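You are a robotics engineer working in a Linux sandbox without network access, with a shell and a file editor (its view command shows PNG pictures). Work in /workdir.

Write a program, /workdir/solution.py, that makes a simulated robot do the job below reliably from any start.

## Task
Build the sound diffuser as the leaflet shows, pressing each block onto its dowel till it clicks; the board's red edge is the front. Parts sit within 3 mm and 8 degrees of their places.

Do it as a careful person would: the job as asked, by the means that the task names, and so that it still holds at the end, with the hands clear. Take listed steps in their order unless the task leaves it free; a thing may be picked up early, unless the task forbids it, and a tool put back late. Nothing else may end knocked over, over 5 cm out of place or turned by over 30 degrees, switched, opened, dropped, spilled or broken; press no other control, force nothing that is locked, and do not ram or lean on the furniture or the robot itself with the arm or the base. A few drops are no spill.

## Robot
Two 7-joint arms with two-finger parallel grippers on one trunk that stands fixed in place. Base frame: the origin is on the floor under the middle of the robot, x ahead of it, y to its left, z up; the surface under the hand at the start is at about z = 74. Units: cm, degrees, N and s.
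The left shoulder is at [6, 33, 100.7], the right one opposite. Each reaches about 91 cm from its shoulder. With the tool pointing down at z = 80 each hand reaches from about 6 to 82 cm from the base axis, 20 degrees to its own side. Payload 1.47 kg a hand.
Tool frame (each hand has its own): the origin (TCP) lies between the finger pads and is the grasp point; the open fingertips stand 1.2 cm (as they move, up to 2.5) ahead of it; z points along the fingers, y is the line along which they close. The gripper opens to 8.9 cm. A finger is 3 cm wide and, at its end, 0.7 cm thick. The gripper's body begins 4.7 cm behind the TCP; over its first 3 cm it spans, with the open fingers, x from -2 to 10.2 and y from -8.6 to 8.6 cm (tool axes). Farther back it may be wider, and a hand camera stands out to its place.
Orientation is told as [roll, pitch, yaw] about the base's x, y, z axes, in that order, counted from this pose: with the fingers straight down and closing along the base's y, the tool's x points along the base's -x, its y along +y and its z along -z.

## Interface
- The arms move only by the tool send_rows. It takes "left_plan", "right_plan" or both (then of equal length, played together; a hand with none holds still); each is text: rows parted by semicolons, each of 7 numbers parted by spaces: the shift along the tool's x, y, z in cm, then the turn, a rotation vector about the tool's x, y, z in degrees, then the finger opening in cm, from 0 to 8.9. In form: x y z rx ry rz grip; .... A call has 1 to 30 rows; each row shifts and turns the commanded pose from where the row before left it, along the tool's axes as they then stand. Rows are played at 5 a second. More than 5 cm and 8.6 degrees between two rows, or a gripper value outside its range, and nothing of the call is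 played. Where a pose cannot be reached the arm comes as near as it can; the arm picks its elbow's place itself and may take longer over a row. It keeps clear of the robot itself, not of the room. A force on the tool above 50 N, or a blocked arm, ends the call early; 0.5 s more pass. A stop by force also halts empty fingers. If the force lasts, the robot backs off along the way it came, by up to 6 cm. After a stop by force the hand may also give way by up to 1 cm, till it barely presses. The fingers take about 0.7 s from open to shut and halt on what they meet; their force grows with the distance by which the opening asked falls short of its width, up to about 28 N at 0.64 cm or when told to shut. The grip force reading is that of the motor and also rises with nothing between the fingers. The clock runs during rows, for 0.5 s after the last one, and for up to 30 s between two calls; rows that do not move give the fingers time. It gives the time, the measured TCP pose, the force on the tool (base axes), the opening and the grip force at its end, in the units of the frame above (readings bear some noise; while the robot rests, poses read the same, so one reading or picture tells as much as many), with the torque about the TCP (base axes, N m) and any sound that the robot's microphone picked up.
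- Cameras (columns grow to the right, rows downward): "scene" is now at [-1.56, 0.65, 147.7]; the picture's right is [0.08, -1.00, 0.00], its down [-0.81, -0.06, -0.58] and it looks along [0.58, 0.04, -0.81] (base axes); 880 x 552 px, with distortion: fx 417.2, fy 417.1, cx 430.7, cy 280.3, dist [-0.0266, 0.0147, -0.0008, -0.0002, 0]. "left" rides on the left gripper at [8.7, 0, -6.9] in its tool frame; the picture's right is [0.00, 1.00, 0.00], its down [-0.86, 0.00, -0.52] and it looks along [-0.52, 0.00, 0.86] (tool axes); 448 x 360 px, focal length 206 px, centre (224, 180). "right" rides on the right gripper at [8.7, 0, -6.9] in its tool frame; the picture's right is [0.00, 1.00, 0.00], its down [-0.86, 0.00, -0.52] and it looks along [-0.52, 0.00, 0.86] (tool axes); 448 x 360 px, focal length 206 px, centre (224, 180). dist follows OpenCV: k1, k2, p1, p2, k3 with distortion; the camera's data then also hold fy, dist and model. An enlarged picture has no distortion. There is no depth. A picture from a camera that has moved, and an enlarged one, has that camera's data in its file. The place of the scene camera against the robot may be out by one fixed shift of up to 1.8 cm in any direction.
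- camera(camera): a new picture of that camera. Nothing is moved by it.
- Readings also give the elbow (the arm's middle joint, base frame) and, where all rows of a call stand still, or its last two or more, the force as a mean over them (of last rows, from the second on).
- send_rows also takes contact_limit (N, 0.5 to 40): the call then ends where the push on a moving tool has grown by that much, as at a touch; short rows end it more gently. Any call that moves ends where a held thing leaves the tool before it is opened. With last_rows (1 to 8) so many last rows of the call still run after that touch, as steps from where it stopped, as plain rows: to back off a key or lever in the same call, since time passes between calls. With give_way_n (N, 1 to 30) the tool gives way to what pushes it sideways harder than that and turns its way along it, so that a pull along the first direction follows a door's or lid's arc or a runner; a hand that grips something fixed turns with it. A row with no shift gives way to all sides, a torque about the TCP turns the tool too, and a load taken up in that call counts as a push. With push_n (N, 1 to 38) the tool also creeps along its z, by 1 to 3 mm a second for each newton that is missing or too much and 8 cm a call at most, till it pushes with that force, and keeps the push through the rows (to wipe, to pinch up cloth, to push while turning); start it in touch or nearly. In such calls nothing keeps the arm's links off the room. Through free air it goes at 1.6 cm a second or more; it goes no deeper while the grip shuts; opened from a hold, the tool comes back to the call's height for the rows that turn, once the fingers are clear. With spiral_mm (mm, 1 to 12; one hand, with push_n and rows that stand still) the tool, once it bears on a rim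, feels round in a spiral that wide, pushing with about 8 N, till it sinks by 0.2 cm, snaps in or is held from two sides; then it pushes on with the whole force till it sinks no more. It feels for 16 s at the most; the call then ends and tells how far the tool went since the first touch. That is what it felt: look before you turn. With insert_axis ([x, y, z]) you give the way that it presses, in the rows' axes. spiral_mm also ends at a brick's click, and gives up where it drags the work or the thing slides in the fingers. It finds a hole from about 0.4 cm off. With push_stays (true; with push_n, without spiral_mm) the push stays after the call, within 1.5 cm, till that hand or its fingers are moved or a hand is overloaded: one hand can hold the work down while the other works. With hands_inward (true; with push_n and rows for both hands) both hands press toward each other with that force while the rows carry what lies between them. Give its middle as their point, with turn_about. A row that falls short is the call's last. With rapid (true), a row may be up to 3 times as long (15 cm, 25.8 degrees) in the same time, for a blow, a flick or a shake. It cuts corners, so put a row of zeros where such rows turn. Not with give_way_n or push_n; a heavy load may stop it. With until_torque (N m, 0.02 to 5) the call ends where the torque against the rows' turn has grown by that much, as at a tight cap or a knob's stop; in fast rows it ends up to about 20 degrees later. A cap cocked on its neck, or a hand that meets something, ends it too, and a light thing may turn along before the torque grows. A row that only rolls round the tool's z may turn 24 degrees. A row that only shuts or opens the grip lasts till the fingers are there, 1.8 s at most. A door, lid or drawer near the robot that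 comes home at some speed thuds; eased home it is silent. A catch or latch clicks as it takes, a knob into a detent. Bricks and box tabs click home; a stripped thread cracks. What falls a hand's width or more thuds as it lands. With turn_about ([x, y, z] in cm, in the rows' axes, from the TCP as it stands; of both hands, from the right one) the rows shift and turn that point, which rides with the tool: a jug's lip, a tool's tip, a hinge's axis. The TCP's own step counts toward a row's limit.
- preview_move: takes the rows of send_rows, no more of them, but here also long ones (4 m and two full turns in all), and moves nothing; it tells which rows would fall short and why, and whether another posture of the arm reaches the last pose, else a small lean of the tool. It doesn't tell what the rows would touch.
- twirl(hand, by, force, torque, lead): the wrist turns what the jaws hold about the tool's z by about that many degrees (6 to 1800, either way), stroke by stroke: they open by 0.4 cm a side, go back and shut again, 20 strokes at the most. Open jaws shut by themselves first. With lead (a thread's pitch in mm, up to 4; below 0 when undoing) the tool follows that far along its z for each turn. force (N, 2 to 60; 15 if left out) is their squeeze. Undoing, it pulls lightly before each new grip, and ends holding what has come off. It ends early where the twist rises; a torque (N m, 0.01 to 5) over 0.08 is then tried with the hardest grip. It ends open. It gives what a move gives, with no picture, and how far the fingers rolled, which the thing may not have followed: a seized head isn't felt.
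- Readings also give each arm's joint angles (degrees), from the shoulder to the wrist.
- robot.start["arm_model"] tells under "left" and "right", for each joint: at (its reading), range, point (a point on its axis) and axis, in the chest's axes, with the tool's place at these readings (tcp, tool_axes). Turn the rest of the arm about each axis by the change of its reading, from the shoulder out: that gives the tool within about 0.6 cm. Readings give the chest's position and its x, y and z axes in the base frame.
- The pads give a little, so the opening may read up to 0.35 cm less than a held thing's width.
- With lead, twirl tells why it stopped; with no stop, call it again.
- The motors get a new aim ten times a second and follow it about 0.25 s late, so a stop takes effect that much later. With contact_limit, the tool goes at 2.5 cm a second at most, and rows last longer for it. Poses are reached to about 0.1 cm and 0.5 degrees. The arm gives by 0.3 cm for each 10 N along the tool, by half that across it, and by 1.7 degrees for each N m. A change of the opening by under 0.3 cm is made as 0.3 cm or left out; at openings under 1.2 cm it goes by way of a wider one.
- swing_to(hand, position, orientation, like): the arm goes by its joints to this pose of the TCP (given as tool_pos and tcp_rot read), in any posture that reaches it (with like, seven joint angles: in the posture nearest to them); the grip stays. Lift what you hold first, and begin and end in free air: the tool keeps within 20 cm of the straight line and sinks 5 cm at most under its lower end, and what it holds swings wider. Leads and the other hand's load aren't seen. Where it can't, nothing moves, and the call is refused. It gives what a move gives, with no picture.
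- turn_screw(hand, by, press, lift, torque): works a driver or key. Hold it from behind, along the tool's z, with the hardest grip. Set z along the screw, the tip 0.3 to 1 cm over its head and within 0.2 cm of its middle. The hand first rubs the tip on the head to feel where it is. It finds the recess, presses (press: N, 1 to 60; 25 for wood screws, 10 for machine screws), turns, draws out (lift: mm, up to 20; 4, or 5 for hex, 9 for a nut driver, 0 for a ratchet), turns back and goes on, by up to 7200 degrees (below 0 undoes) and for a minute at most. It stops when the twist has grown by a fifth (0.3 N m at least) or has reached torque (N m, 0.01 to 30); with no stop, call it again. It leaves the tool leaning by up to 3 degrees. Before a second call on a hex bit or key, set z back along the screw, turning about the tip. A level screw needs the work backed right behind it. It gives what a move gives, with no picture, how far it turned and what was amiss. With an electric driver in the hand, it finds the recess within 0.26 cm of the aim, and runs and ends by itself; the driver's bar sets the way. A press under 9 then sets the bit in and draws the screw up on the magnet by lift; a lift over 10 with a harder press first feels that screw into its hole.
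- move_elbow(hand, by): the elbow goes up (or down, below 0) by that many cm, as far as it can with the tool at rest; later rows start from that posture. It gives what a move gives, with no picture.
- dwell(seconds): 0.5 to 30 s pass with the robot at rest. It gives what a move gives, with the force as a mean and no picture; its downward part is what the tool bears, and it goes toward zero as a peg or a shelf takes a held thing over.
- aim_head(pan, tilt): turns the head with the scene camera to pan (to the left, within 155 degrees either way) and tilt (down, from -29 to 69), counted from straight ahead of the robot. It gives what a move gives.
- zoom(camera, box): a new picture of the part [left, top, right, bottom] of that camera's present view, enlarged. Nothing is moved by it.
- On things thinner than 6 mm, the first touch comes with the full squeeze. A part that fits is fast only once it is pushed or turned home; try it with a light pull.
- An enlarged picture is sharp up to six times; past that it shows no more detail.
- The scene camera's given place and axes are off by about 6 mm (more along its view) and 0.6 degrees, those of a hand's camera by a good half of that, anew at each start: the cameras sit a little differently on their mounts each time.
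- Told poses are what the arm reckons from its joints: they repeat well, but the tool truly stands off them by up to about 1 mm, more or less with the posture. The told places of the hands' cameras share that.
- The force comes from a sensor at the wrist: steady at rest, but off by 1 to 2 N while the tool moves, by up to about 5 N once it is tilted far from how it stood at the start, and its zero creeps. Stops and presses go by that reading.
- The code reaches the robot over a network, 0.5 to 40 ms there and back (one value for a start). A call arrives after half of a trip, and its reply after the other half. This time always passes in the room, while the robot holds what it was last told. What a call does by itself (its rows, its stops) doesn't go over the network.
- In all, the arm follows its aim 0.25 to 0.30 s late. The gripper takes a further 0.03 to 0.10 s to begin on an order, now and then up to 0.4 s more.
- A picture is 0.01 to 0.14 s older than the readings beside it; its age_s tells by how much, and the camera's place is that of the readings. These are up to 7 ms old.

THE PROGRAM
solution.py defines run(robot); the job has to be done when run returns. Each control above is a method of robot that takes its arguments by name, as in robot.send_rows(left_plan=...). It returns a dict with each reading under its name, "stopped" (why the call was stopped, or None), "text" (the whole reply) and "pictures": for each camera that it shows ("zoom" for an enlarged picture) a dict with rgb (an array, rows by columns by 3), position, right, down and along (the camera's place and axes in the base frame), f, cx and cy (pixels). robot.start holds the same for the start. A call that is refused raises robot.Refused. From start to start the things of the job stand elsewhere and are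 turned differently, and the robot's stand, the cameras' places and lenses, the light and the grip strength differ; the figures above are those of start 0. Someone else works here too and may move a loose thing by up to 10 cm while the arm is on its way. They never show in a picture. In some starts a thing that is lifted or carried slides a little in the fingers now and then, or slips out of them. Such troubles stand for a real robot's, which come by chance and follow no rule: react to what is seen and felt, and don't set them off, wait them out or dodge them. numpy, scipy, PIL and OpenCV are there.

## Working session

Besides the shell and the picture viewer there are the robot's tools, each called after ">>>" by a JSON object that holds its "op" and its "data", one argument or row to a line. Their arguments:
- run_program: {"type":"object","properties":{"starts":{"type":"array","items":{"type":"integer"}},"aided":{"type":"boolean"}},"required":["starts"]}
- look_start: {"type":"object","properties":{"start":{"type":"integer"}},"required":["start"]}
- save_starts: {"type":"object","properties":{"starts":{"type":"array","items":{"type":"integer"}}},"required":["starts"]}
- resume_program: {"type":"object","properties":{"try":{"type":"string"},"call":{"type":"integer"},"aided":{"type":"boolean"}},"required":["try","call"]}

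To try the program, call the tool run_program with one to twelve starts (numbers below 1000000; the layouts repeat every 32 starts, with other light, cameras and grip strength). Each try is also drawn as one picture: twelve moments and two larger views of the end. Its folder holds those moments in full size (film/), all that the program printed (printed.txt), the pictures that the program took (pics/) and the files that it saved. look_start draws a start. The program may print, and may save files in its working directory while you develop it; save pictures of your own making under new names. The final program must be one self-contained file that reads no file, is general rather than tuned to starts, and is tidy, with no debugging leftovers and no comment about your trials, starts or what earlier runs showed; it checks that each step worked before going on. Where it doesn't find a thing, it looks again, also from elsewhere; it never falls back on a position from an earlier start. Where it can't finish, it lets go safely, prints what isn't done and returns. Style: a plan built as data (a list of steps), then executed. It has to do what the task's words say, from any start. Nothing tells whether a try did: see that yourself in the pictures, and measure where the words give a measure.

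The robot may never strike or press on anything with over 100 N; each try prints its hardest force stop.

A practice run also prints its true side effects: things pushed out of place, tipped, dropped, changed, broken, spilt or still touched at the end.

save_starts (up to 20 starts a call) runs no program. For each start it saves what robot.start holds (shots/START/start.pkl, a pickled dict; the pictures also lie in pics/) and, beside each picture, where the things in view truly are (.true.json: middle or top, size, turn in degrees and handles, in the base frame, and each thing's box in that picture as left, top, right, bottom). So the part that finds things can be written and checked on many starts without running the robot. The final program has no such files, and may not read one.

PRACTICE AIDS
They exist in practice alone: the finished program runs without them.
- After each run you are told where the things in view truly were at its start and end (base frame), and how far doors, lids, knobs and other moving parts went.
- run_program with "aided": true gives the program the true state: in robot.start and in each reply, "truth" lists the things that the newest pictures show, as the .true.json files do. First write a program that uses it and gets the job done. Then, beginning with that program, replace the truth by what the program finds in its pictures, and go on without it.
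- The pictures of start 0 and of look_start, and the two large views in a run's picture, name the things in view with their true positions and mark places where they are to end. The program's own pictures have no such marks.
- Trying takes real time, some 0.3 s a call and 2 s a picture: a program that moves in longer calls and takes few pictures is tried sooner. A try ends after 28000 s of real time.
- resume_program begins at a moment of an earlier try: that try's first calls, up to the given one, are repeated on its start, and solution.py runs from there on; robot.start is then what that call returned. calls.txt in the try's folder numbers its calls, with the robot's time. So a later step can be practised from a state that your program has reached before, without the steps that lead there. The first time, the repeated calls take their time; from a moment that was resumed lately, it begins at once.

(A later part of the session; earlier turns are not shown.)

View /workdir/v/m.png

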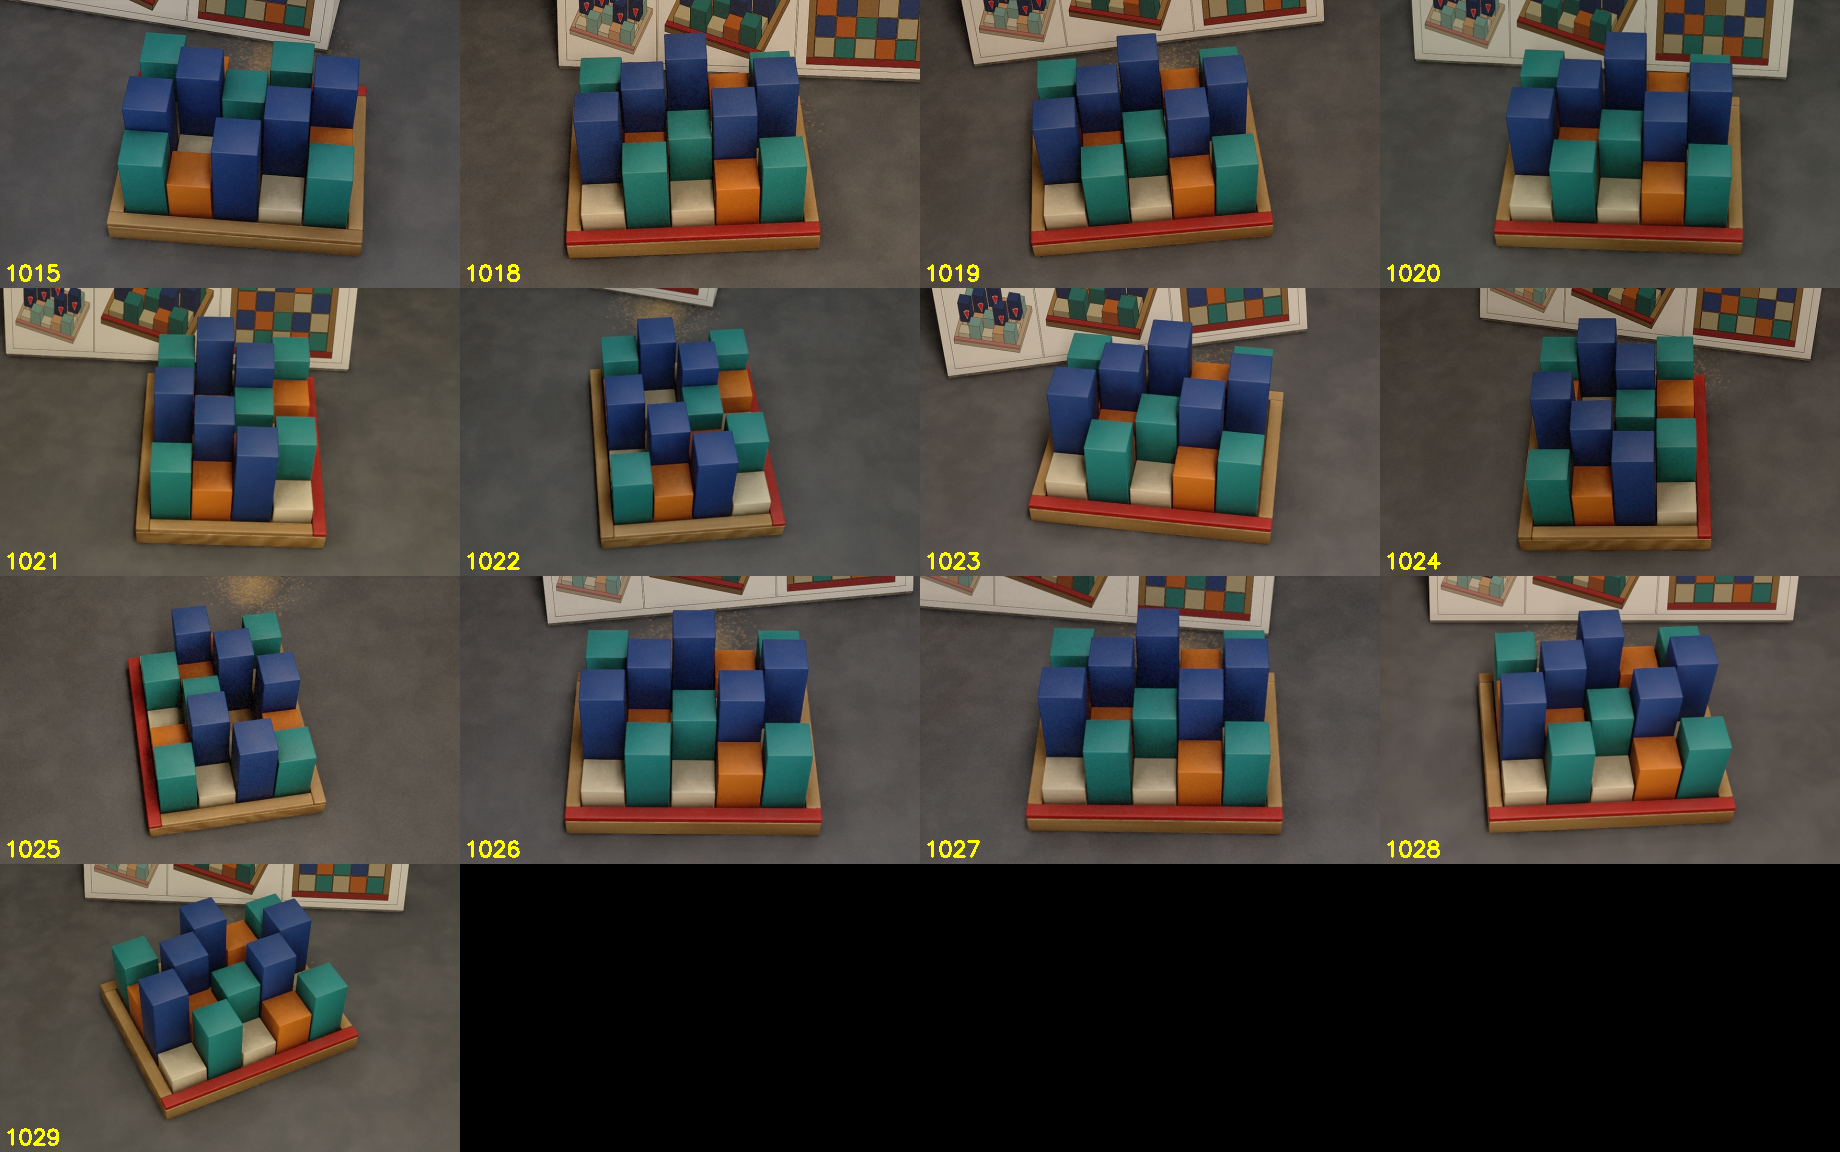

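View /workdir/v/m2.png

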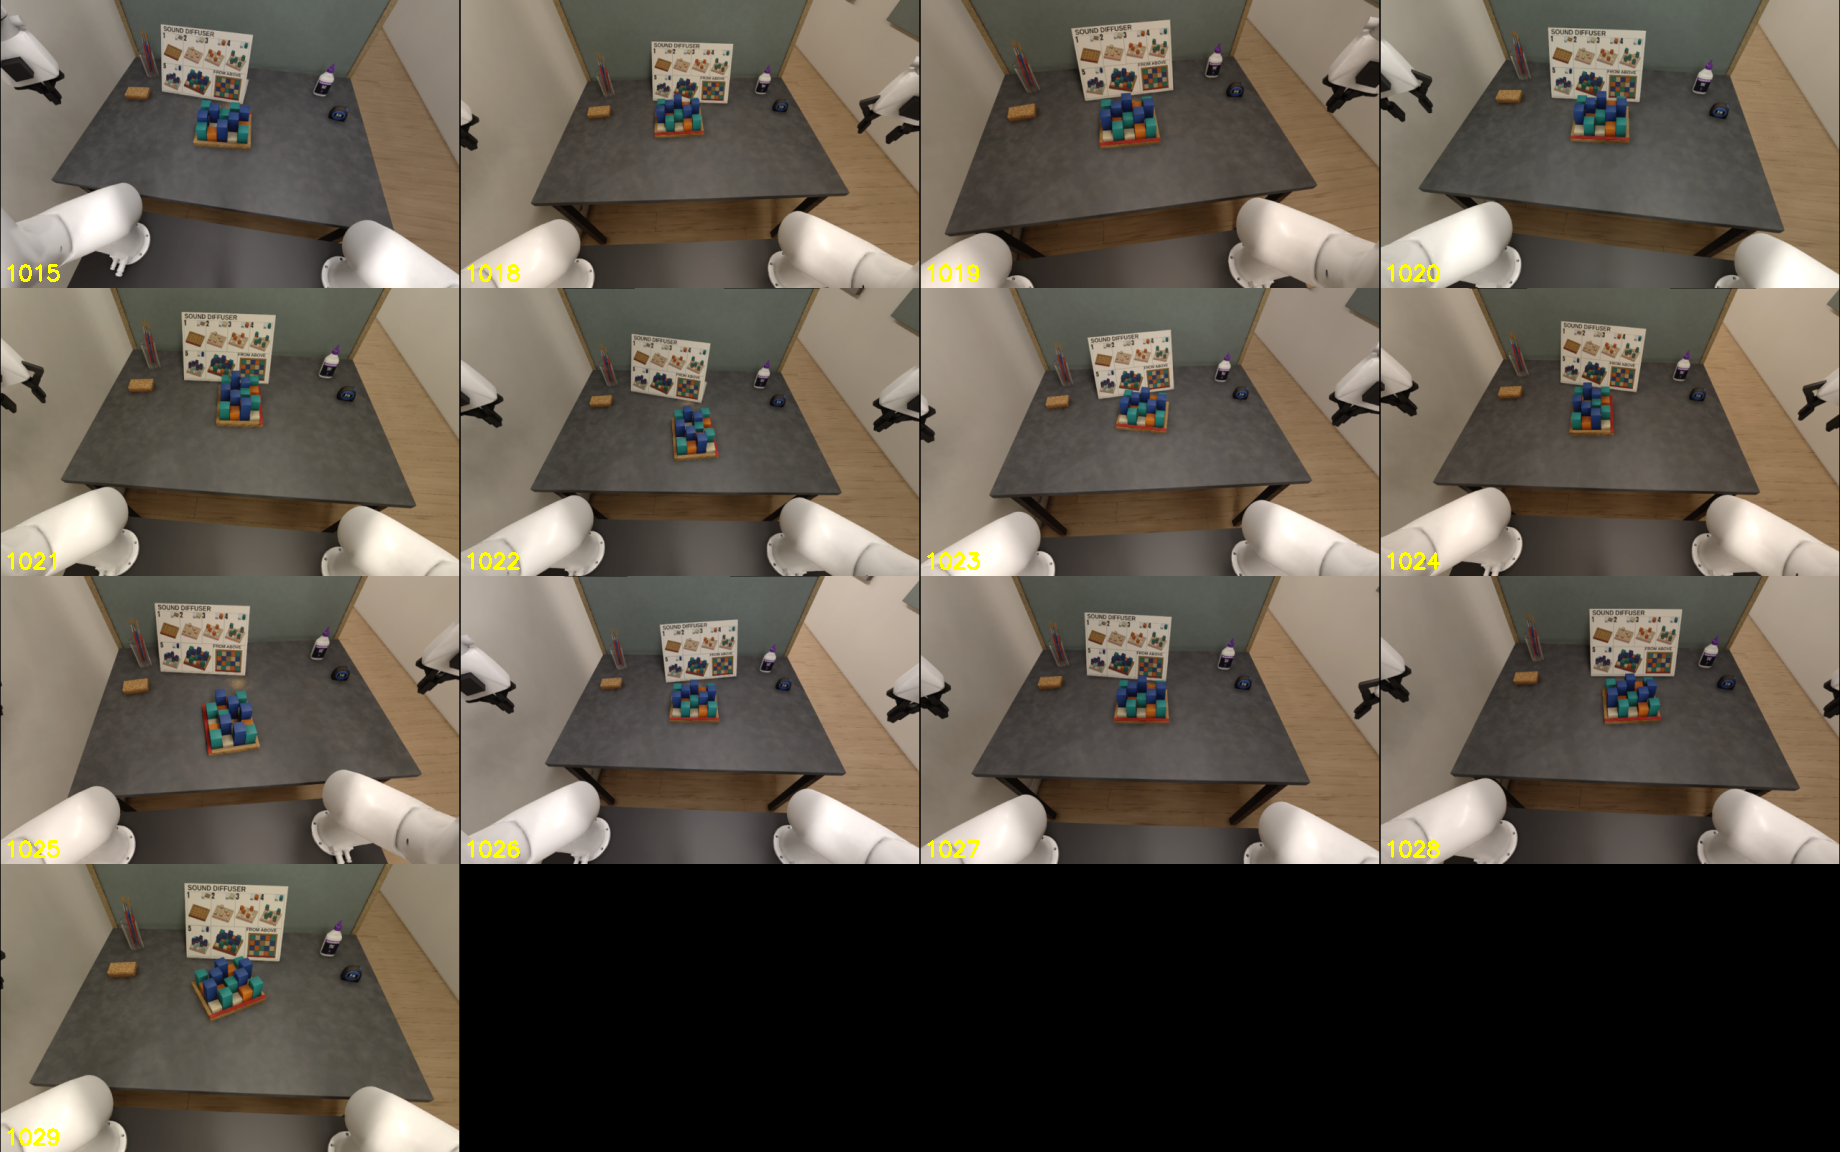

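```bash
cd /workdir && md5sum solution.py v/final_c.py && grep -n "open(\|#D\|#F\|dump(\|truth\|pickle" solution.py; python -m py_compile solution.py && echo compiles; wc -l solution.py; grep -n "^import\|^from" solution.py; grep -n -i "trial\|earlier run\|start [0-9]\|debug\|imwrite\|\.save(" solution.py
```

```text
485009167593d0a09ad7f2aa6ecea816  solution.py
485009167593d0a09ad7f2aa6ecea816  v/final_c.py
1632:        """The blocks that the head sees behind the board, and that may in truth lie on it."""
compiles
2181 solution.py
5:import copy
6:import dataclasses
7:import functools
8:import itertools
9:from dataclasses import dataclass
11:import cv2
12:import numpy as np
13:from scipy.spatial.transform import Rotation
```

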